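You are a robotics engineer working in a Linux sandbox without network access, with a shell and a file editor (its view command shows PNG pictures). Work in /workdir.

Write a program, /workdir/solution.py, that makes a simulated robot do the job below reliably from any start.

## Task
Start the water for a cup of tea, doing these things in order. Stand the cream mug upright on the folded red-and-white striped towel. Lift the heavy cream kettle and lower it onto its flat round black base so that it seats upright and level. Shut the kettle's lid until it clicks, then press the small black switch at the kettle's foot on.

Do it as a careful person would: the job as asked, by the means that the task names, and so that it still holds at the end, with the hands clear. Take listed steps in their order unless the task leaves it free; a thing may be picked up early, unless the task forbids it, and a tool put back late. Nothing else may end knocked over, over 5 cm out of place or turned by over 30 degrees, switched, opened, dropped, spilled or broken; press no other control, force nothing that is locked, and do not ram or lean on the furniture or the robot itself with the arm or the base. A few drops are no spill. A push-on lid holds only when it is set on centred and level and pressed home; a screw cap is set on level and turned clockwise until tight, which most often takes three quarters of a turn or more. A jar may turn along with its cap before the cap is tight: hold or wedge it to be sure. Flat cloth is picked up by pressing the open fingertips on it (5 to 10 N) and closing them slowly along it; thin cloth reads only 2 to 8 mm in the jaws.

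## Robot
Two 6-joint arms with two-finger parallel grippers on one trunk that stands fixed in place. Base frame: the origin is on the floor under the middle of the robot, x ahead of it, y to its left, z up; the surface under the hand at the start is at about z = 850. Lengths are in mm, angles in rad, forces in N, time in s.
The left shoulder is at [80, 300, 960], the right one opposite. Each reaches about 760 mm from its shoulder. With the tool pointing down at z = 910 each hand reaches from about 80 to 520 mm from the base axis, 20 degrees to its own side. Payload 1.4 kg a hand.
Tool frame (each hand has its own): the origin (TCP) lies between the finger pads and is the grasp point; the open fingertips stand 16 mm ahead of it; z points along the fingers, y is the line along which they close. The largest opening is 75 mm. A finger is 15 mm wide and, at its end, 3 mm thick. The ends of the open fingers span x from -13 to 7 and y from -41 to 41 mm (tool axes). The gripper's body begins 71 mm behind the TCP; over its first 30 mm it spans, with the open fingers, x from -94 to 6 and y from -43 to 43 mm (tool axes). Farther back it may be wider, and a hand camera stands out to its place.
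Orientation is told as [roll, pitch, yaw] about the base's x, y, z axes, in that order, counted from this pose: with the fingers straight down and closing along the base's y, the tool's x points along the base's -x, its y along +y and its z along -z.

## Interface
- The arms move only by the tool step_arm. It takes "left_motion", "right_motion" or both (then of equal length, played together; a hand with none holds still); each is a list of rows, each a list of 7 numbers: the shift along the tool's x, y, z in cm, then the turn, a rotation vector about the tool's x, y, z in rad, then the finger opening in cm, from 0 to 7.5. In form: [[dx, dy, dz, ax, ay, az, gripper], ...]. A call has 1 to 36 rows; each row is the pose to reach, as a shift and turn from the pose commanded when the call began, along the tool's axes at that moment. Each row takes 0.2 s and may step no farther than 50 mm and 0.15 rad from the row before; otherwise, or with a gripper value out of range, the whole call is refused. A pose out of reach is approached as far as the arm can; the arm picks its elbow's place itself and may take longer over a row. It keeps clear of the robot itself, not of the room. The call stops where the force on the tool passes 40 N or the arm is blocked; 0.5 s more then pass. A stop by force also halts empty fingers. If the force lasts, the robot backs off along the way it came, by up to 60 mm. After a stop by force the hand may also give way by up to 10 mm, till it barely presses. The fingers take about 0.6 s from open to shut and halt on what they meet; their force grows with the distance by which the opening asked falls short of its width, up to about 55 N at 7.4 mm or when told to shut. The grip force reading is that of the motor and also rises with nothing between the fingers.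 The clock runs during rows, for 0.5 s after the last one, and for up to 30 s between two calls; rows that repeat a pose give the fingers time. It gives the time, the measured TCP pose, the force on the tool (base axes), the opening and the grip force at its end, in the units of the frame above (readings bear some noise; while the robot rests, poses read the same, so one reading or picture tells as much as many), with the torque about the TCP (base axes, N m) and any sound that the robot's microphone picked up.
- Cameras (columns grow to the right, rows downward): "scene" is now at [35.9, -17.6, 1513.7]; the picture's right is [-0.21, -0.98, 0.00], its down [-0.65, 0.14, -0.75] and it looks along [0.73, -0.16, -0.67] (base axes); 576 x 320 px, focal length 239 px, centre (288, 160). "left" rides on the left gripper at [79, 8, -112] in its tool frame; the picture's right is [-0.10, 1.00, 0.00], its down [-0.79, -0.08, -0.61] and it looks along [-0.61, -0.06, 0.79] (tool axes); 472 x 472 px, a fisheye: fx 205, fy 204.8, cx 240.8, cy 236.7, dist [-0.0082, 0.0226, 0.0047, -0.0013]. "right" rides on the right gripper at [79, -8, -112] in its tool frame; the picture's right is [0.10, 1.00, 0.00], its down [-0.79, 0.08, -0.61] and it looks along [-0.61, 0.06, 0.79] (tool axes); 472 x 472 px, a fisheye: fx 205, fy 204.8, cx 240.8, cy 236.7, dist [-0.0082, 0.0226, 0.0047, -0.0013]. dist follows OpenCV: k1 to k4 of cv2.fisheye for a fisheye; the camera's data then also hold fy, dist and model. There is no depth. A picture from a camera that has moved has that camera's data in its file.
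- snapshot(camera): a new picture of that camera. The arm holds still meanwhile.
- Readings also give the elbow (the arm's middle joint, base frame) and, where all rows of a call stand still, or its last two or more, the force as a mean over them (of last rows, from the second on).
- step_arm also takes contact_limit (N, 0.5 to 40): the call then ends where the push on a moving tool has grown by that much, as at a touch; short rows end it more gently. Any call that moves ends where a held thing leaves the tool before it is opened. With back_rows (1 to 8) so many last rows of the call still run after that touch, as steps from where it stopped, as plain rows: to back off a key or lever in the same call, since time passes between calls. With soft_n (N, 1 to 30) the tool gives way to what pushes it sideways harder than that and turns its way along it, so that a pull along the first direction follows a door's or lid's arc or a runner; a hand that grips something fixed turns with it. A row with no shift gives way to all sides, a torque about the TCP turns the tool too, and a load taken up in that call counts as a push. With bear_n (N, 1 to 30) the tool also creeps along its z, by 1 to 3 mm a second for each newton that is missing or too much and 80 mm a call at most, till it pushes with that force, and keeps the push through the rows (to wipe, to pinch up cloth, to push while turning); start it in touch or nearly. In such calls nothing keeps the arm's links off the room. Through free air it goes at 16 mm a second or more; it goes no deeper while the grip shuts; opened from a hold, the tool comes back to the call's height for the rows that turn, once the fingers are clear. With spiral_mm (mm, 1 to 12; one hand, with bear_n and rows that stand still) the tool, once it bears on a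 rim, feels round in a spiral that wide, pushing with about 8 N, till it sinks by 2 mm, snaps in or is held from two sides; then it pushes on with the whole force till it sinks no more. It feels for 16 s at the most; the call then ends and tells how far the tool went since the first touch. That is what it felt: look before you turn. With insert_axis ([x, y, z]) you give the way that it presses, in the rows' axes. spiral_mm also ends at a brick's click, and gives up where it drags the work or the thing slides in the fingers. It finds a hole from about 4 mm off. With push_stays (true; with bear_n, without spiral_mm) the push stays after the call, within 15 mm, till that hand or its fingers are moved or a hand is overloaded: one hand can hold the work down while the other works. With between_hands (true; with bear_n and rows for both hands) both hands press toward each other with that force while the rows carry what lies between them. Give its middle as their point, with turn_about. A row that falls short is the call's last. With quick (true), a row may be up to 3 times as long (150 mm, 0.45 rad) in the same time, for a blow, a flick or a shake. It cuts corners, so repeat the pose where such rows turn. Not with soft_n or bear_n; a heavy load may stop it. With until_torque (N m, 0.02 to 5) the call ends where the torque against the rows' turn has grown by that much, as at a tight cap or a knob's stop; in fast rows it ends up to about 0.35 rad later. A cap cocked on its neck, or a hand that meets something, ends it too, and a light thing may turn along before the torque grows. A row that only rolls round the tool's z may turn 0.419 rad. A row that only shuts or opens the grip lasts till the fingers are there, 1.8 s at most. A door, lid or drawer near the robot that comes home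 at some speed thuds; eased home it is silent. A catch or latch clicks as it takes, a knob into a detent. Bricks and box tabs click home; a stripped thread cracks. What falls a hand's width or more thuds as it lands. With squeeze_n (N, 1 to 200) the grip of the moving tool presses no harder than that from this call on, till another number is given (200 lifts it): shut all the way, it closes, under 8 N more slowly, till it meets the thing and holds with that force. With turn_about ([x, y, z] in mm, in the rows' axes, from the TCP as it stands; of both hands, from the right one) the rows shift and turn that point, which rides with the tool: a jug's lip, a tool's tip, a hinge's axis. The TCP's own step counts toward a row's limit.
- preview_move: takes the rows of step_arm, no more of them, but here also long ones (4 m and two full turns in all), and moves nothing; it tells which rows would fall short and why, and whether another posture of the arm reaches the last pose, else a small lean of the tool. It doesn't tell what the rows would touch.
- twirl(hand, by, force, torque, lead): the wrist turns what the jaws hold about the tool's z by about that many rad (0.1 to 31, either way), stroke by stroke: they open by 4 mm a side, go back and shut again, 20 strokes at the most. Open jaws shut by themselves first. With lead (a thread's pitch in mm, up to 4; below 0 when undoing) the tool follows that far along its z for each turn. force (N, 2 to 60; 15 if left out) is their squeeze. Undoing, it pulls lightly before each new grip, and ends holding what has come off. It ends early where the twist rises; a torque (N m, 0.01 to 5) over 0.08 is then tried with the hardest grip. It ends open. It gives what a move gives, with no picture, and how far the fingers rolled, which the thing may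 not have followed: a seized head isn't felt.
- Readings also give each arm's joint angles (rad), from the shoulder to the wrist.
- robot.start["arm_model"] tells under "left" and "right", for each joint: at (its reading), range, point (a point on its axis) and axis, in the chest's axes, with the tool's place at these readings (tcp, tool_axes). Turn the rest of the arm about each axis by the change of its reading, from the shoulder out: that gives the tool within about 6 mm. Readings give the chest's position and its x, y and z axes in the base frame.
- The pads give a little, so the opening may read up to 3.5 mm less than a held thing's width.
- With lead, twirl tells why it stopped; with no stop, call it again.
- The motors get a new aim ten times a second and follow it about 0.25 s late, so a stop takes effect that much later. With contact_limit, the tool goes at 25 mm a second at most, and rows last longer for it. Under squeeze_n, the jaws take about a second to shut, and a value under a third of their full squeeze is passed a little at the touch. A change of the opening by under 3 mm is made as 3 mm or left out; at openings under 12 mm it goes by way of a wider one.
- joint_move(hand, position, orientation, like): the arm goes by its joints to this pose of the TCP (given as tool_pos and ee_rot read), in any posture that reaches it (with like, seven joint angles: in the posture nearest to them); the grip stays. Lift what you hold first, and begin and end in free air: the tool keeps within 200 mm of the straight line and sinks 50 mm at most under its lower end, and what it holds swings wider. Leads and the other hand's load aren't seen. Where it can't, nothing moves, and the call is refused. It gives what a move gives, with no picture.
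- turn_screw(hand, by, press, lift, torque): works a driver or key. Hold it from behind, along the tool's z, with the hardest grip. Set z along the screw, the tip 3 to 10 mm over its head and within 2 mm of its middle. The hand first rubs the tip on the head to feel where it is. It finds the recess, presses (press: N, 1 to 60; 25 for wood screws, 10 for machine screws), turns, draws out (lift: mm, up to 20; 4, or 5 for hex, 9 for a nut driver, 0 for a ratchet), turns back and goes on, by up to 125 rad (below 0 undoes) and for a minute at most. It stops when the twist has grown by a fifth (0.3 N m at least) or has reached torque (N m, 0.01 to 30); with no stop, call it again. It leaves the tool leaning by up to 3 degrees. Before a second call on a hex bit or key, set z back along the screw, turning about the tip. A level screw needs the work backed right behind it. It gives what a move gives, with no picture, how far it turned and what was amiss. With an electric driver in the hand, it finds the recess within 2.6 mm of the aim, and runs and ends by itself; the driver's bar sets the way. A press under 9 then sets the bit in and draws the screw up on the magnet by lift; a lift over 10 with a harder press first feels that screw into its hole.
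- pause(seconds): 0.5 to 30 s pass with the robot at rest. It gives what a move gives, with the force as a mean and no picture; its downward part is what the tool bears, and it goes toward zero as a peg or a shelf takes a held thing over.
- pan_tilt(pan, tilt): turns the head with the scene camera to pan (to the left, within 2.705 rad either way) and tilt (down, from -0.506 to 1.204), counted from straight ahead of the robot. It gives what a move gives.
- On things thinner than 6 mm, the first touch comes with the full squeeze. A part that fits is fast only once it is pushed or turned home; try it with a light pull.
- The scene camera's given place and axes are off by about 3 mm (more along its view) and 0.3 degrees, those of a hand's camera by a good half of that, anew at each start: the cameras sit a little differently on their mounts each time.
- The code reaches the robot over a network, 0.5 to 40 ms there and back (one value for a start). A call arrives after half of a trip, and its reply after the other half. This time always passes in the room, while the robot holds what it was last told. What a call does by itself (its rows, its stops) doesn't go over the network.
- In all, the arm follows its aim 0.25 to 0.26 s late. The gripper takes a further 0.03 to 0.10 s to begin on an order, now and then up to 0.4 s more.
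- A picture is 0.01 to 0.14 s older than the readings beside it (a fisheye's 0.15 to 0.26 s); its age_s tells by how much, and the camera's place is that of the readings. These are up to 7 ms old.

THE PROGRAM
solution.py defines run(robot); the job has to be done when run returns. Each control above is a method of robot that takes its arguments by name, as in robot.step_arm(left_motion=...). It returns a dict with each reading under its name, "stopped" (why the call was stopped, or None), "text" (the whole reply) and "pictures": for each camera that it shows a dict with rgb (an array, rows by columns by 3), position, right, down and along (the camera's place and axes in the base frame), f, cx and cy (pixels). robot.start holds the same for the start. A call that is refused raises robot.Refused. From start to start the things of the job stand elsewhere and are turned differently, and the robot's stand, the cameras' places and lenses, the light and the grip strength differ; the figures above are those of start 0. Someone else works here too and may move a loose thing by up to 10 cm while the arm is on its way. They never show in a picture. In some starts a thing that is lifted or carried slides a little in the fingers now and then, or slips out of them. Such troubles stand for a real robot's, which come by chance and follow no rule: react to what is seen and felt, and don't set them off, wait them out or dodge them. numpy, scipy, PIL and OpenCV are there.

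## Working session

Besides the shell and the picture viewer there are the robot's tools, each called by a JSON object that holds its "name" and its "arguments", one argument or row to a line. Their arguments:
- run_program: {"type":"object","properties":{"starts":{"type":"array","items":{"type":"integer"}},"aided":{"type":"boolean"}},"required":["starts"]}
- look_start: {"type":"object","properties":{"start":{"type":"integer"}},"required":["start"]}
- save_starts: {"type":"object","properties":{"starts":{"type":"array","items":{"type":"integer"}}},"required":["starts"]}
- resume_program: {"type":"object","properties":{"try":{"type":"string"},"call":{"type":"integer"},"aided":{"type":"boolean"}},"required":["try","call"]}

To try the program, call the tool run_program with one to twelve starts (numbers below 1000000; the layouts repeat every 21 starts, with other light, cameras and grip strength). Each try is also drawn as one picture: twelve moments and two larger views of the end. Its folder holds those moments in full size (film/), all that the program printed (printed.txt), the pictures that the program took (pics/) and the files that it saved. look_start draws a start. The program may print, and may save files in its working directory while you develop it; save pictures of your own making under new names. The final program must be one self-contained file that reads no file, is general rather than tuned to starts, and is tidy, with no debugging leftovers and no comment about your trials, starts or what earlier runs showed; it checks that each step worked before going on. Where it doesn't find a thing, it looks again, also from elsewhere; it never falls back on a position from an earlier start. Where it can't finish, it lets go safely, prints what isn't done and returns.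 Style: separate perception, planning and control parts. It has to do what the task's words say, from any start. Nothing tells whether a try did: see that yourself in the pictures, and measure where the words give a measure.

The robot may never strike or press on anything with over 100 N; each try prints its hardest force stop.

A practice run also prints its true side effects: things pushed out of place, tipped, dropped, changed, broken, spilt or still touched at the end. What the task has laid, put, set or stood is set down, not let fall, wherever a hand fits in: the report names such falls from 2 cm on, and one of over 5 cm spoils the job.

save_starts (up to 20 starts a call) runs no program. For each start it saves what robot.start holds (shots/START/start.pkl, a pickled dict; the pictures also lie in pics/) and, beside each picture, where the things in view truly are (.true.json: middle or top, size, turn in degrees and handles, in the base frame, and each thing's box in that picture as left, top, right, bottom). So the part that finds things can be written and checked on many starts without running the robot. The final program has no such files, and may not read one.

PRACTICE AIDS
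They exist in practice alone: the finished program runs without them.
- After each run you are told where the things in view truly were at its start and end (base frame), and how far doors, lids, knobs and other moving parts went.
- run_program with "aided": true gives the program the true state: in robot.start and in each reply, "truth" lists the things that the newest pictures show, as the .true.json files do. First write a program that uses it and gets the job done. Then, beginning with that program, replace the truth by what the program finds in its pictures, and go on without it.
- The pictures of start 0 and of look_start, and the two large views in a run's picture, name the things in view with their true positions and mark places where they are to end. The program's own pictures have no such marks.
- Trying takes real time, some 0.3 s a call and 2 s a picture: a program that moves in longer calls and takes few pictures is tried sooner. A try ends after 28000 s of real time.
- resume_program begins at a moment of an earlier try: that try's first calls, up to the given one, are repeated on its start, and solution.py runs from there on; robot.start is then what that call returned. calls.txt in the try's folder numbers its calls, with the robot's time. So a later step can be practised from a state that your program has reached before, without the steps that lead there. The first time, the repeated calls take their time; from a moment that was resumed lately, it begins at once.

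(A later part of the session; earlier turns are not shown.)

```bash
cd /workdir && cat src/40_arm* src/45_plans*
```

```text
# ======================================================================== planning

class ArmModel:
    """Closed-form kinematics of one arm: base turn, three pitch joints, wrist yaw and wrist roll."""
    STIFFNESS = 1e3 * np.array([80.0, 80.0, 80.0, 10.0, 10.0, 10.0])  # N mm per rad
    BLOCKED_AT = 250.0, 0.7  # a command that leads the tool by this distance or angle stops the arm
    OWN_WEIGHT = 25.0  # N, taken as hanging at the wrist
    SHOULDER_TORQUE = 20.7e3  # N mm; under more than this the shoulder still holds, but no longer rises
    LINK_RADIUS = 42.0

    def __init__(self, start, side):
        model = start["arm_model"][side]
        points = np.array(model["point"]) + start["chest position"]
        axes, at = np.array(model["axis"]), np.array(model["at"])
        tool = make_pose(np.add(model["tcp"], start["chest position"]), np.array(model["tool_axes"]).T)
        foot, shoulder, _, elbow, wrist, on_yaw_axis, on_roll_axis = points
        hub = on_roll_axis + axes[6] * ((on_yaw_axis - on_roll_axis) @ axes[6])
        self.foot = np.r_[foot[:2], shoulder[2]]
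        self.offset, self.upper, self.fore, self.link = (
            np.linalg.norm(b - a) for a, b in ((self.foot, shoulder), (shoulder, elbow), (elbow, wrist), (wrist, hub)))
        self.hub = to_local(tool, hub) * (1, 0, 1)
        self.straight = at[3] - np.arccos(unit(elbow - shoulder) @ unit(wrist - elbow))
        self.ranges = np.array(model["range"])[[0, 1, 3, 4, 5, 6]]
        self.ranges[4] -= np.pi / 2
        self.ranges[2, 0] = self.straight + 14 * DEG

    def joints(self, poses):
        """The joint angles for tool poses; out of reach, the elbow comes out straight."""
        poses = np.asarray(poses)
        hub = poses[..., :3, :3] @ self.hub + poses[..., :3, 3]
        ahead = unit((hub - self.foot) * (1, 1, 0))
        across = np.cross(Z, ahead)
        sideways = np.clip((poses[..., :3, 2] * across).sum(-1), -1, 1)
        link = unit(poses[..., :3, 2] - sideways[..., None] * across)
        span = hub - self.link * link - self.foot - self.offset * ahead
        bend = np.arccos(np.clip(((span ** 2).sum(-1) - self.upper ** 2 - self.fore ** 2)
                                 / (2 * self.upper * self.fore), -1, 1))
        lift = (np.arctan2((span * ahead).sum(-1), span[..., 2])
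                - np.arctan2(self.fore * np.sin(bend), self.upper + self.fore * np.cos(bend)))
        pitch = wrap(np.arctan2((link * ahead).sum(-1), link[..., 2]) - lift - bend - self.straight)
        yaw_axis = np.cross(across, link)
        roll = np.arctan2((poses[..., :3, 1] * yaw_axis).sum(-1), (poses[..., :3, 0] * yaw_axis).sum(-1))
        return np.stack([bearing(ahead), lift, bend + self.straight, pitch, np.arcsin(sideways), roll], -1)

    def chain(self, joints):
        """For joint angles: the tool pose, and a point on each joint's axis with that axis."""
        base, lift, bend, pitch, yaw, roll = np.moveaxis(np.asarray(joints), -1, 0)
        ahead, across = polar(1.0, base), polar(1.0, base + np.pi / 2)
        upper, fore, link = (polar(np.sin(a), base, np.cos(a))
                             for a in (lift, lift + bend - self.straight, lift + bend + pitch))
        shoulder = self.foot + self.offset * ahead
        elbow = shoulder + self.upper * upper
        wrist = elbow + self.fore * fore
        hub = wrist + self.link * link
        yaw_axis = np.cross(across, link)
        fingers = np.cos(yaw)[..., None] * link + np.sin(yaw)[..., None] * across
        closing = np.cos(roll)[..., None] * np.cross(fingers, yaw_axis) + np.sin(roll)[..., None] * yaw_axis
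        pose = np.zeros(np.shape(base) + (4, 4))
        pose[..., :3, :3] = np.stack([np.cross(closing, fingers), closing, fingers], -1)
        pose[..., :3, 3] = hub - pose[..., :3, :3] @ self.hub
        pose[..., 3, 3] = 1
        points = np.stack([self.foot + 0 * ahead, shoulder, elbow, wrist, hub, hub], -2)
        return pose, points, np.stack([Z + 0 * ahead, across, across, across, -yaw_axis, -fingers], -2)

    def spare_travel(self, joints):
        """How far the joint that is nearest to a limit can still go."""
        return np.minimum(joints - self.ranges[:, 0], self.ranges[:, 1] - joints).min(-1)

    def deflection(self, joints, force, point):
        """How far the soft joints must be led to exert a force at a point given in the tool frame."""
        pose, points, axes = self.chain(joints)
        point = (pose[..., :3, :3] @ point[..., None])[..., 0] + pose[..., :3, 3]
        return (np.cross(point[..., None, :] - points, force[..., None, :]) * axes).sum(-1) / self.STIFFNESS

    def effort(self, joints, deflection):
        """How much of the lead at which the arm counts as blocked this deflection takes up."""
        pose, led = self.chain(joints)[0], self.chain(joints + deflection)[0]
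        distance = np.linalg.norm(led[..., :3, 3] - pose[..., :3, 3], axis=-1)
        angle = np.arccos(np.clip(((pose[..., :3, :3] * led[..., :3, :3]).sum((-1, -2)) - 1) / 2, -1, 1))
        return np.maximum(distance / self.BLOCKED_AT[0], angle / self.BLOCKED_AT[1])

    def burden(self, joints, deflection):
        """How much of the shoulder's torque the arm and the load behind this deflection take up."""
        points = self.chain(joints)[1]
        reach = np.linalg.norm(points[..., 3, :2] - points[..., 1, :2], axis=-1)
        return (self.OWN_WEIGHT * reach - self.STIFFNESS[1] * deflection[..., 1]) / self.SHOULDER_TORQUE

    def link_balls(self, joints):
        """Balls (centre, radius) that fill the arm from the shoulder to the wrist."""
        points = self.chain(joints)[1]
        centres = np.concatenate([np.linspace(points[..., k, :], points[..., k + 1, :], count, axis=-2)
                                  for k, count in ((1, 7), (2, 7), (3, 3))], -2)
        return np.concatenate([centres, np.full(centres.shape[:-1] + (1,), self.LINK_RADIUS)], -1)


STOPOVER_COST = 3.0
SIDESTEPS = sorted(((a, b) for a in range(-200, 201, 40) for b in range(-200, 201, 40) if a * b >= 0),
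                   key=lambda steps: np.hypot(*steps))


class Planner:
    """Chooses grips, carries, routes and presses for one arm. An obstacle is a distance function."""

    def __init__(self, arm):
        self.arm = arm
        self.strength = 0.95  # the burden up to which the shoulder is trusted to draw a load in

    def heading_to(self, point):
        return bearing(point - self.arm.foot)

    def strain(self, poses, force=np.zeros(3), point=np.zeros(3)):
        """For each pose: about 1 in an easy posture, more near a limit of the arm, infinite beyond it."""
        joints = self.arm.joints(poses)
        deflection = self.arm.deflection(joints, force, point)
        spare = np.minimum(self.arm.spare_travel(joints), self.arm.spare_travel(joints + deflection))
        effort = self.arm.effort(joints, deflection) if force.any() else 0.0
        costs = (20 * DEG / np.maximum(spare, DEG)) ** 2 + (joints[..., 4] / 0.6) ** 2 + (effort / 0.73) ** 12
        return np.where((spare > 3 * DEG) & (effort < 0.9), costs, np.inf)

    def burden(self, poses, force, point):
        joints = self.arm.joints(poses)
        return self.arm.burden(joints, self.arm.deflection(joints, force, point))

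    @staticmethod
    def room_of(poses, balls, obstacles):
        """For each pose: the least distance from balls in its frame to the obstacles."""
        centres = balls[:, :3] @ np.swapaxes(poses[..., :3, :3], -1, -2) + poses[..., None, :3, 3]
        return (np.min([distance(centres) for distance in obstacles], axis=0) - balls[:, 3]).min(-1)

    def room(self, poses, opening, obstacles, finger_obstacles=None):
        """For each pose: the least room round the arm; that round the fingers, which need less, counts twice."""
        poses = np.asarray(poses)
        links = self.arm.link_balls(self.arm.joints(poses))
        finger_obstacles = obstacles if finger_obstacles is None else finger_obstacles
        return np.minimum.reduce([
            self.room_of(poses, Gripper.body_balls(), [*obstacles, over_counter]),
            2 * self.room_of(poses, Gripper.finger_balls(opening), [*finger_obstacles, over_counter]),
            np.min([distance(links[..., :3]) for distance in [*obstacles, over_counter]], axis=0).min(-1)
            - self.arm.LINK_RADIUS])

    def cost(self, paths, opening, obstacles, finger_obstacles=None):
        """For each path of a few poses: how awkward and tight its worst pose is; infinite if it can't be done."""
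        costs = self.strain(paths).max(-1)
        within = np.isfinite(costs)
        if within.any():
            room = self.room(paths[within], opening, obstacles, finger_obstacles).min(-1)
            costs[within] += np.where(room > 6, (25 / np.maximum(room, 1)) ** 2, np.inf)
        return costs

    def route(self, start, end, opening, obstacles):
        """Poses of a clear way for the empty hand, joint by joint and over the things if need be; or None."""
        need = np.minimum(30, self.room([start, end], opening, obstacles) - 4)
        best, best_shortfall = None, 12
        for first, last, back in ((0, 0, 0), (0, 70, 0), (70, 0, 0), (70, 70, 0), (0, 0, 90), (70, 70, 90),
                                  (150, 150, 0), (150, 150, 120), (250, 250, 120)):
            vias = [shifted(pose, up * Z - polar(back, self.heading_to(pose[:3, 3])))
                    for pose, up in ((start, first), (end, last))]
            corners = self.arm.joints([start, *vias, end])
            joints = np.concatenate([np.linspace(a, b, 2 + int(np.abs(b - a).max() / (3 * DEG)))[1:]
                                     for a, b in zip(corners, corners[1:])])
            poses = self.arm.chain(joints)[0]
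            if self.arm.spare_travel(corners[1:]).min() < 0 and (first or last or back):
                continue
            shortfall = np.max(np.linspace(*need, len(poses)) - self.room(poses, opening, obstacles))
            if shortfall <= 0:
                return poses
            if shortfall < best_shortfall:
                best, best_shortfall = poses, shortfall
        return best

    def grip_costs(self, thing, grips, poses, obstacles):
        """Three tables over the thing's poses and the grips: the cost to hold it, set it down and pick it up there."""
        paths = np.array(poses)[:, None, None] @ np.array([grip.stations for grip in grips])
        holding = self.cost(paths, grips[0].opening, obstacles) + [grip.cost for grip in grips]
        load = (make_pose(20 * Z) @ paths[:, :, -1], thing.shape.WEIGHT * Z,
                np.array([to_local(grip.stations[-1], thing.shape.MASS_CENTRE) for grip in grips]))
        burden = self.burden(*load)
        setting = holding + self.strain(*load) + burden ** 20 + [grip.lift_cost for grip in grips]
        return holding, setting, setting + 6 * (burden / self.strength) ** 40

    def drag_costs(self, thing, grips, goals, obstacles):
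        """A table over the goals and the grips: how awkward and tight the way is on which the thing is dragged."""
        ways = np.array([dragged(thing, goal, 7)[1:-1] for goal in goals])
        room = self.room_of(ways, as_balls(thing.shape.skin()), obstacles).min(-1)
        strain = self.strain(ways[:, None] @ np.array([grip.stations[-1:] for grip in grips])).max(-1)
        return strain + (25 / np.maximum(room[:, None], 1)) ** 2

    def carry(self, thing, goal, hold, others, lifted):
        """The held thing's poses on a way round the others, or low over the flat ones if need be; or None."""
        for passable in ([SUPPORTS[thing.name]], SUPPORTS.values()) if lifted else [()]:
            flat = [t for t in others if t.name in passable]
            ways = carried(thing, goal, flat) if lifted else [dragged(thing, goal, 25)]
            poses = self.clearest(ways, thing, hold, lifted, [t.distance for t in others if t not in flat])
            if poses is not None:
                return poses
        return None

    def clearest(self, ways, thing, hold, lifted, obstacles):
        """The first of the held thing's ways that has ample room, or else the one with the most; or None."""
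        load = lifted * thing.shape.WEIGHT * Z, to_world(hold, thing.shape.MASS_CENTRE)
        best, best_room, skin = None, 8, as_balls(thing.shape.skin())
        for poses in ways:
            tools = poses @ inverse(hold)
            strain, burden = self.strain(tools, *load), self.burden(tools, *load)
            if strain.max() > max(strain[[0, -1]]) + 6 or burden.max() > max(*burden[[0, -1]] + 0.01, self.strength):
                continue
            room = np.minimum(self.room(tools, 20.0, obstacles), self.room_of(poses, skin, obstacles))
            near_ends = 22 * np.linspace(-1, 1, len(poses)) ** 4
            eased = np.where(room >= min(room[0], room[-1]) - 2, room + near_ends, room).min()
            if eased >= 28:
                return poses
            if eased > best_room:
                best, best_room = poses, eased
        return best

    def lid_push(self, kettle, obstacles):
        """The shut fingers' way behind the open lid and along its arc: (cost, poses), or None."""
        angles = np.r_[Kettle.LID_OPEN, np.linspace(Kettle.LID_OPEN, 0, 8)]
        levers, offsets = np.r_[50, np.linspace(50, 74, 8)], np.r_[40, np.full(7, 6), 0]
        ways = [[to_world(kettle.pose @ Kettle(angle).lid_frame(), (-lever, side, offset))
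                 for angle, lever, offset in zip(angles, levers, offsets)] for side in (30, -30)]
        paths, costs = [], []
        for heading in self.heading_to(kettle.position) + np.arange(-45, 46, 15) * DEG:
            for tilt in (50, 60, 68, 76, 82):
                for roll in (0, 60, -60):
                    hand = aimed((0, 0, 0), heading, tilt * DEG, roll * DEG) @ make_pose(-Gripper.TIP)
                    for spots in ways:
                        path = [shifted(hand, spot) for spot in spots]
                        paths.append([shifted(path[0], -polar(90.0, heading)), *path, shifted(path[-1], 35 * Z)])
                        costs.append(((tilt - 62) / 16) ** 2 + (roll / 45) ** 2)
        paths, shut = np.array(paths), Thing("kettle", Kettle(lid=0.0), kettle.pose)
        costs = costs + self.cost(paths[:, :2], 0.0, [*obstacles, kettle.distance])
        costs += self.cost(paths[:, [3, 6, 9, 10]], 0.0, [*obstacles, shut.distance], [*obstacles, shut.part("knob")])
        return (costs.min(), paths[costs.argmin()]) if np.isfinite(costs.min()) else None

    def switch_press(self, kettle, obstacles):
        """The shut fingers' way down onto the switch, ending where it is on: (cost, poses), or None."""
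        off, on = (to_world(kettle.pose @ Kettle(switch=a).switch_frame(), (40, 0, 1)) for a in (0, Kettle.SWITCH_TRAVEL))
        paths, costs = [], []
        for heading in self.heading_to(off) + np.arange(-45, 46, 15) * DEG:
            for tilt in (35, 43, 50, 56, 62, 68):
                for roll in (0, 35, -35, 60, -60):
                    pose = aimed(off, heading, tilt * DEG, roll * DEG) @ make_pose(-Gripper.TIP)
                    paths.append([shifted(pose, 110 * Z - polar(60.0, heading)), shifted(pose, 35 * Z),
                                  shifted(pose, 12 * Z), shifted(pose, on - off)])
                    costs.append(((tilt - 45) / 15) ** 2 + (roll / 40) ** 2)
        paths = np.array(paths)
        costs = costs + self.cost(paths, 0.0, [*obstacles, kettle.distance], [kettle.part("body"), kettle.part("handle")])
        return (costs.min(), paths[costs.argmin()]) if np.isfinite(costs.min()) else None

    def rest_pose(self):
        """Beside the work, out of the head's view of it."""
        heading = np.sign(self.arm.foot[1]) * 45 * DEG
        return aimed(self.arm.foot * (1, 1, 0) + polar(300.0, heading, COUNTER_Z + 220), heading, 35 * DEG)

    def watch_pose(self, spots):
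        """From its own side of these spots, the hand's camera looks across at them."""
        side = np.sign(self.arm.foot[1])
        y = side * np.clip(max(side * spot[1] for spot in spots) + 330, 150, 520)
        position = np.array([360.0, y, COUNTER_Z + 230])
        ahead = self.heading_to(position)
        return aimed(position, ahead + np.clip(wrap(bearing(np.mean(spots, 0) - position) - ahead), -0.9, 0.9), 60 * DEG)


class Grip(NamedTuple):
    """A way to hold a thing."""
    stations: np.ndarray  # tool poses in the thing's frame: far off, near, and holding
    opening: float
    widths: tuple  # the range in which the fingers stop on the thing
    cost: float
    lift_cost: float


class Move(NamedTuple):
    """One hand takes a thing to a pose: lifted, or else slid along the counter."""
    side: str
    grip: Grip
    goal: np.ndarray
    lifted: bool


def mug_grips():
    """Pinches of the rim away from the handle, one finger inside the mug, with the way in from above."""
    for at_rim in np.arange(60, 301, 15) * DEG:
        for heading in (at_rim + np.pi / 2, at_rim - np.pi / 2):
            for tilt, depth in ((25, 15), (35, 15), (45, 14), (52, 12), (58, 9)):
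                spot = polar(35.0, at_rim, Mug.HEIGHT - depth) + polar(0.3 * (tilt - 30), heading)
                pose = aimed(spot, heading, tilt * DEG)
                stations = [shifted(pose, up * Z - polar(back, heading)) for up, back in ((120, 80), (50, 18), (0, 0))]
                yield Grip(np.array(stations), 36.0, (3, 20), ((tilt - 38) / 12) ** 2, 0.0)


def kettle_grips():
    """Grips of the handle's upright bar, as deep as its top arm allows. Only those from aside bear the kettle level."""
    for askew in (0, 15, -15, 30, -30, 45, -45, 60, -60, 70, -70, 78, -78, 88, -88, 100, -100):
        heading = np.pi + askew * DEG
        for tilt, height in ((70, 107), (76, 113), (82, 120)):
            spot = (124.6, 0, height) - polar(0.75 * max(abs(askew) - 74, 0), heading)
            pose = aimed(spot, heading, tilt * DEG) @ make_pose((16, 0, 26))
            stations = [shifted(pose, up * Z - polar(back, heading)) for up, back in ((45, 170), (0, 80), (0, 0))]
            lift_cost = ((abs(askew) - 88) / 14) ** 2 if abs(askew) >= 70 else np.inf
            yield Grip(np.array(stations), 48.0, (14, 28), ((tilt - 76) / 12) ** 2, lift_cost)


def plan_move(planners, thing, goals, goal_costs, stopovers, others):
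    """The easiest move to a goal, or to a stopover from which another grip gets there more easily; or None."""
    light = thing.shape.WEIGHT < 5
    grips, obstacles = list(mug_grips() if thing.name == "mug" else kettle_grips()), [t.distance for t in others]

    def tables(poses):
        return np.stack([planner.grip_costs(thing, grips, poses, obstacles) for planner in planners.values()], 2)

    holding, _, lifting = tables([thing.pose])
    ending = tables(goals)[1] + np.array(goal_costs)[:, None, None]
    costs = lifting + ending
    if costs.min() > ending.min() + STOPOVER_COST + 1 and len(stopovers):
        holding_there, setting_there, lifting_there = tables(stopovers)
        first = lifting + setting_there
        if not light:
            first = holding + holding_there + np.stack(
                [planner.drag_costs(thing, grips, stopovers, obstacles) for planner in planners.values()], 1)
        way = np.array([distance / 200 + angle / 2 for distance, angle in (gap(thing.pose, pose) for pose in stopovers)])
        onward = (lifting_there + ending.min(0)).min(axis=(1, 2)) + way + STOPOVER_COST
        costs = np.concatenate([costs, first / 4 + onward[:, None, None]])
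    for index in np.argsort(costs, axis=None)[:min(40, np.isfinite(costs).sum())]:
        target, side, grip = np.unravel_index(index, costs.shape)
        move = Move(list(planners)[side], grips[grip], [*goals, *stopovers][target], light or target < len(goals))
        if planners[move.side].carry(thing, move.goal, inverse(move.grip.stations[-1]), others, move.lifted) is not None:
            return move
    return None


def stopovers_for(thing, others):
    """Poses on the counter beside the thing or nearer to the robot, clear of the others."""
    shape = thing.shape
    runs = polar(np.r_[-200:0:50, 50:201:50][:, None], np.arange(-80, 81, 20) * DEG).reshape(-1, 3)
    start = upright(*thing.position[:2], COUNTER_Z, yaw_of(thing.pose))
    poses = np.array([start @ upright(*shape.PIVOT + run, turned) @ make_pose(-shape.PIVOT)
                      for run in (np.zeros(3), *runs) for turned in np.arange(-100, 101, 20) * DEG])
    poses = poses[np.abs(poses[:, 0, 3] - thing.position[0] + 45) < 75]
    return poses[Planner.room_of(poses, as_balls(shape.skin()), [t.distance for t in others]) > 30]


def dragged(thing, goal, count):
    """Poses to the goal for a thing that trails its handle like a cart: it turns, runs straight and turns again."""
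    pivot, first, share = thing.shape.PIVOT, yaw_of(thing.pose), np.linspace(0, 3, count)
    start = to_world(thing.pose, pivot)
    run = to_world(goal, pivot) - start
    course = wrap(2 * (bearing(run) - first)) / 2 if np.linalg.norm(run) > 25 else 0.0
    yaws = first + np.interp(share, range(4), (0, course, course, wrap(yaw_of(goal) - first)))
    spots = start + np.clip(share - 1, 0, 1)[:, None] * run
    return np.array([upright(*spot[:2], COUNTER_Z, yaw) @ make_pose(-pivot) for spot, yaw in zip(spots, yaws)])


def carried(thing, goal, flat):
    """Ways to the goal, low over the flat things: first the straight one, then ever more bent aside."""
    share = np.linspace(0, 1, 25)
    way, swing = goal[:3, 3] - thing.position, wrap(yaw_of(goal) - yaw_of(thing.pose))
    for first, second in SIDESTEPS:
        aside = np.polyval(np.polyfit([0, 1 / 3, 2 / 3, 1], [0, first, second, 0], 3), share)
        spots = thing.position + share[:, None] * way + aside[:, None] * unit(np.cross(Z, way))
        spots[:, 2] = carrying_height(thing, spots, flat)
        yield np.array([upright(*spot, yaw_of(thing.pose) + swing * s) for spot, s in zip(spots, share)])


def as_balls(points):
    return np.c_[points, np.zeros(len(points))]


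def over_counter(points):
    return points[..., 2] - COUNTER_Z


def clearance_from(thing, spots, other):
    """How far the thing's foot at these spots is from the other thing, seen from above."""
    return np.linalg.norm((spots - other.position)[..., :2], axis=-1) - other.shape.RADIUS - thing.shape.RADIUS


def carrying_height(thing, spots, flat):
    """Just above whatever lies under these spots, so that a thing that slips has little way to fall."""
    return COUNTER_Z + np.max([np.interp(clearance_from(thing, spots, t), (10, 50), (t.shape.HEIGHT + 15, 19))
                               for t in flat], axis=0)


def legs_of(poses, length):
    """The poses in runs of about this length; a turn counts as the way of a point 120 mm out."""
    total = sum(max(distance, 120 * angle) for distance, angle in map(gap, poses, poses[1:]))
    return np.array_split(poses[1:], int(np.clip(np.ceil(total / length), 1, len(poses) - 1)))
```

```bash
cd /workdir && cat src/50_control* src/55_view*
```

```text
# ======================================================================== control

class Link:
    """The robot's calls, with the newest readings and the sounds heard since they were last asked for."""

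    def __init__(self, robot):
        self.robot, self.readings, self.sounds = robot, dict(robot.start), []

    def call(self, name, **arguments):
        try:
            reply = getattr(self.robot, name)(**arguments)
        except self.robot.Refused as refusal:
            raise Trouble(f"the robot refused a call: {refusal}") from refusal
        self.readings.update(reply)
        self.sounds.append(str(reply.get("heard", "")))
        return reply

    def heard(self, sound):
        """Whether there was this sound since the last such question."""
        sounds, self.sounds = self.sounds, []
        return any(sound in text for text in sounds)

    def snapshot(self, camera):
        return self.call("snapshot", camera=camera)["pictures"][camera]


class Hand:
    """Moves one soft arm: leads its joints by their friction and their load, and corrects for what the camera saw."""
    FRICTION = np.array([0.15, 0.7, 0.7, 0.6, 0.25, 0.25]) * DEG
    LASTING_FORCE = 12.0  # a call that ends with a long lead counts as blocked, so above this force it eases off first

    def __init__(self, link, side):
        self.link, self.side = link, side
        self.arm = ArmModel(link.readings, side)
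        self.mount = inverse(self.read_pose) @ camera_pose(link.readings["pictures"][side])
        self.opening = min(self.width, 75.0)
        self.error = np.zeros(6)  # from the read pose to the true one, in axes that turn with the arm
        self.point = np.zeros(3)  # where the force acts, in the tool frame
        self.was_stopped = self.fell_short = False
        self.start_afresh(self.read_pose)

    def start_afresh(self, command):
        """Take the arm as unloaded and as commanded to this pose."""
        self.command, self.aimed_joints = command, self.arm.joints(command)
        self.force, self.direction = np.zeros(3), np.zeros(6)
        self.bias, self.friction = np.zeros(6), self.FRICTION

    def regain_command(self):
        """A stop leaves the commanded pose known only roughly; in free air, a move by the joints sets it anew."""
        pose, readings = self.read_pose, self.link.readings
        self.link.call("joint_move", hand=self.side, position=pose[:3, 3].tolist(),
                       orientation=list(readings[f"{self.side}_ee_rot"]), like=list(readings[f"{self.side}_joint angles"]))
        self.was_stopped = self.fell_short = False
        self.start_afresh(pose)

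    @property
    def width(self):
        return self.link.readings[f"{self.side}_width"]

    @property
    def read_pose(self):
        spin = Rotation.from_euler("xyz", self.link.readings[f"{self.side}_ee_rot"]).as_matrix()
        return make_pose(self.link.readings[f"{self.side}_tool_pos"], spin @ FINGERS_DOWN)

    @property
    def pose(self):
        return self.with_error(self.read_pose, 1)

    @property
    def aim(self):
        return self.with_error(self.arm.chain(self.aimed_joints)[0], 1)

    def arm_axes(self, pose):
        return turn(bearing(pose[:3, 3] - self.arm.foot) * Z)

    def with_error(self, pose, sign):
        return displaced(pose, sign * (self.error.reshape(2, 3) @ self.arm_axes(pose).T).ravel())

    def is_truly_at(self, pose):
        self.error = (difference(self.read_pose, pose).reshape(2, 3) @ self.arm_axes(pose)).ravel()

    def balls(self):
        return np.r_[Gripper.balls(self.pose, self.width), self.arm.link_balls(self.arm.joints(self.read_pose))]

    def obstacle(self):
        balls = self.balls()
        return lambda points: (np.linalg.norm(points[..., None, :] - balls[::3, :3], axis=-1) - balls[::3, 3]).min(-1) - 15

    def follow(self, poses, stride=25.0, force=None):
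        """Move through the poses, easing in and out, while the force that the hand exerts changes to the given one."""
        force = self.force if force is None else force
        path = [self.aim]
        for pose in poses:
            path += between(path[-1], pose, 15, 0.06)
        lengths = [max(distance, 250 * angle) + 1e-3 for distance, angle in map(gap, path, path[1:])]
        joints = self.arm.joints([self.with_error(pose, -1) for pose in path])
        count = 2 + int(max(sum(lengths) / stride, np.linalg.norm(force - self.force)))
        while True:
            share = np.sin(np.linspace(0, np.pi / 2, count + 1)[1:]) ** 2
            aims = np.stack([np.interp(share * sum(lengths), np.cumsum([0, *lengths]), j) for j in joints.T], -1)
            directions = self.directions_along(aims)
            commands = self.command_for(aims, self.force + share[:, None] * (force - self.force), directions)
            if max(max(d / 46, a / 0.14) for d, a in map(gap, commands, commands[1:])) < 1 or count > 400:
                break
            count += 1 + count // 4
        commands = between(self.command, commands[0], 46, 0.14) + list(commands[1:])
        self.aimed_joints, self.direction = aims[-1], directions[-1]
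        self.force = np.maximum(force, -self.LASTING_FORCE)
        if np.linalg.norm(force) > self.LASTING_FORCE:
            eased = self.command_for(aims[-1], self.force, 0)
            commands += [commands[-1], *between(commands[-1], eased, 46, 0.14), eased]
        self.send(commands)

    def directions_along(self, aims):
        """For each of these joint aims in turn, the way each joint last went."""
        directions, last = [self.direction], self.arm.joints(self.read_pose)
        for aim in aims:
            moving = np.abs(aim - last) > 0.08 * DEG
            directions.append(np.where(moving, np.sign(aim - last), directions[-1]))
            last = np.where(moving, aim, last)
        return np.array(directions[1:])

    def command_for(self, aim, force, direction):
        """The pose to command so that the joints come to their aim against their friction, and exert the force."""
        joints = aim + direction * self.friction + self.bias + self.arm.deflection(aim, force, self.point)
        return self.arm.chain(np.clip(joints, self.arm.ranges[:, 0] + DEG, self.arm.ranges[:, 1] - DEG))[0]

    def send(self, commands):
        for first in range(0, len(commands), 36):
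            batch = commands[first:first + 36]
            rows = [np.r_[step[:3, 3] / 10, rotvec(step[:3, :3]), self.opening / 10].tolist()
                    for step in inverse(self.command) @ batch]
            reply = self.link.call("step_arm", **{f"{self.side}_motion": rows})
            self.command = batch[-1]
            if reply["stopped"]:
                self.was_stopped = True
                self.start_afresh(self.read_pose)
                raise Trouble(f"the {self.side} arm was stopped: {reply['stopped']}")
            self.fell_short |= "out of reach" in reply["text"]

    def learn(self):
        """From how far the free arm rests off its aim: learn its load's weight, its friction and its bias."""
        miss = self.aimed_joints - self.arm.joints(self.read_pose)
        if self.force.any():
            sag = self.arm.deflection(self.aimed_joints, Z, self.point)
            extra = np.clip(0.8 * (sag @ miss) / (sag @ sag), -2, 2)
            self.force, miss = self.force + extra * Z, miss - extra * sag
        self.bias = np.clip(self.bias + 0.4 * miss, -1.5 * DEG, 1.5 * DEG)
        self.friction = np.clip(self.friction + 0.4 * miss * self.direction, 0.4 * self.FRICTION, 2 * self.FRICTION)

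    def settle(self, pose, tolerance=3.0, stride=10.0):
        """Go to a pose in free air and keep correcting until the readings agree."""
        for _ in range(4):
            self.follow([pose], stride)
            distance, angle = gap(self.pose, pose)
            if max(distance, 130 * angle) < tolerance:
                return
            self.learn()

    def set_opening(self, opening):
        """The rows creep a little: in rows that only work the fingers, the robot may alter the commanded pose."""
        self.opening = opening
        self.send([shifted(self.command, 0.15 * k * Z) for k in (1, 2, 3, 2, 1, 0)])

    def press(self, pose, way, forces):
        """Push with the fingertips at this pose, harder step by step, until something clicks."""
        self.point, clicked = Gripper.TIP, False
        for force in forces:
            with suppress(Trouble):  # the snap itself may stop the arm
                self.follow([pose], 5.0, force * way)
            clicked = self.link.heard("click")
            if clicked or self.was_stopped or (self.pose[:3, 3] - pose[:3, 3]) @ way > 22:
                break
        self.follow([shifted(pose, -8 * way)], 5.0, np.zeros(3))
        return clicked


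class View:
    """What the cameras have shown of the things, kept up to date."""
    HEAD_TILT = 0.75

    def __init__(self, link, hands):
        self.link, self.hands, self.things = link, hands, {}
        self.shapes = {"base": Base(), "kettle": Kettle(), "mug": Mug()}
        self.overview = None  # the head's picture of the last survey

    def __getitem__(self, name):
        return self.things[name]

    def others(self, *names):
        return [thing for name, thing in self.things.items() if name not in names]

    def outlined(self, *left_out):
        return self.others("towel", *left_out)

    def head_picture(self):
        data = self.link.snapshot("scene")
        picture = Picture(data, camera_pose(data), spread_of(0, 0, 0, 0))
        for hand in self.hands.values():
            picture.cover_balls(hand.balls() + (0, 0, 0, 8))
        return picture

    def hand_picture(self, hand, spread):
        data = self.link.snapshot(hand.side)
        picture = Picture(data, hand.pose @ hand.mount, spread, hand.pose[:3, 3])
        for hull in Gripper.hulls(hand.width):
            picture.cover(to_world(hand.pose, hull), 4)
        for other in self.hands.values():
            if other is not hand:
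                picture.cover_balls(other.balls() + (0, 0, 0, 12))
        return picture

    def survey(self, picture):
        """Refit the things that the picture shows in their place, keep those it hides, and search it for the rest."""
        fits = [at_rest(thing, self.others(thing.name)) for thing in self.outlined()]
        if fits:
            refine([picture], fits, [spread_of(4, 0, 0, 5)] * len(fits))
        for fit in fits:
            verdict = is_shown(picture, fit, [t for t in fits if t is not fit], 0.68)
            if verdict:
                self.things[fit.name] = fit
            elif verdict is False and not self.is_covered(fit):
                del self.things[fit.name]
        for name in ("base", "towel", "kettle", "mug"):
            if name == "towel":
                found = find_towel([picture], self.outlined(), self.things.get(name))
            else:
                found = self.things.get(name) or find_thing(picture, name, self.shapes[name], self.others(name))
            if found:
                self.things[name] = found

    def is_covered(self, support):
        return any(SUPPORTS.get(t.name) == support.name and clearance_from(t, t.position, support) < -t.shape.RADIUS
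                   for t in self.outlined())

    def align(self, hand, target=None, spread=spread_of(8, 11, 2.5, 2.5)):
        """Tell the hand where it truly is, from how its camera shows the standing things; None if that fails."""
        picture, known = self.hand_picture(hand, spread), self.outlined()
        things = [thing.at(thing.pose) for thing in known]
        priors = [mover.pose for mover in (*things, picture)]
        search_camera(picture, things)
        contours = contours_of(picture, things)
        shown = [k for k, contour in enumerate(contours) if len(contour) >= 12 and contour.support() > 0.35]
        fitted, hiders = [things[k] for k in shown], [t for k, t in enumerate(things) if k not in shown]
        if not fitted:
            return None
        spreads = [spread_of(2.5, 0, 0, 5) if t.name == target else spread_of(2, 0, 0, 2) for t in fitted]
        refine([picture], fitted, spreads, hiders, priors=[*(priors[k] for k in shown), priors[-1]])
        for thing in things:
            if thing.name == target:
                if not is_shown(picture, thing, [t for t in things if t is not thing], 0.45):
                    return None
                self[target].pose = thing.pose
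        hand.is_truly_at(picture.pose @ inverse(hand.mount))
        return picture

    def find_in_hand(self, hand, thing):
        """Fit the held thing to the hand's own picture: near its expected pose, or far off if that is clearly better."""
        picture, expected = self.hand_picture(hand, spread_of(0, 0, 0, 0)), thing.pose
        needed = 0.45
        for spread, widest in ((spread_of(3, 2.5, 2, 3), 6.0), (spread_of(7, 9, 7, 9), 16.0)):
            fit = thing.at(expected)
            search_thing([picture], fit, spread, widest, pivot=hand.pose[:3, 3])
            refine([picture], [fit], [spread], priors=[expected, picture.pose])
            support = Contour(picture, fit).support()
            if support >= needed:
                thing.pose = fit.pose
            needed = max(support, 0.4) + 0.17

    def track(self, name, watcher):
        """Fit the kettle and its base to the head's picture and that of the watching hand; tell which are there."""
        pictures = [self.head_picture(), self.hand_picture(watcher, spread_of(1.5, 1.5, 0.25, 0.25))]
        thing, base, mug = self[name], self["base"], self["mug"]
        priors, spread = [mover.pose for mover in (thing, base, *pictures)], spread_of(9, 9, 2.5, 3)
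        search_thing(pictures, thing, spread, 4.0, [base, mug])
        refine(pictures, [thing, base], [spread, spread_of(1.5, 0, 0, 0)], [mug], (3, 2, 2), priors)
        verdicts = [[is_shown(picture, t, self.outlined(t.name), 0.55) for picture in pictures] for t in (thing, base)]
        return pictures[0], any(verdicts[0]) and False not in verdicts[0], verdicts[1][0] is not False
```

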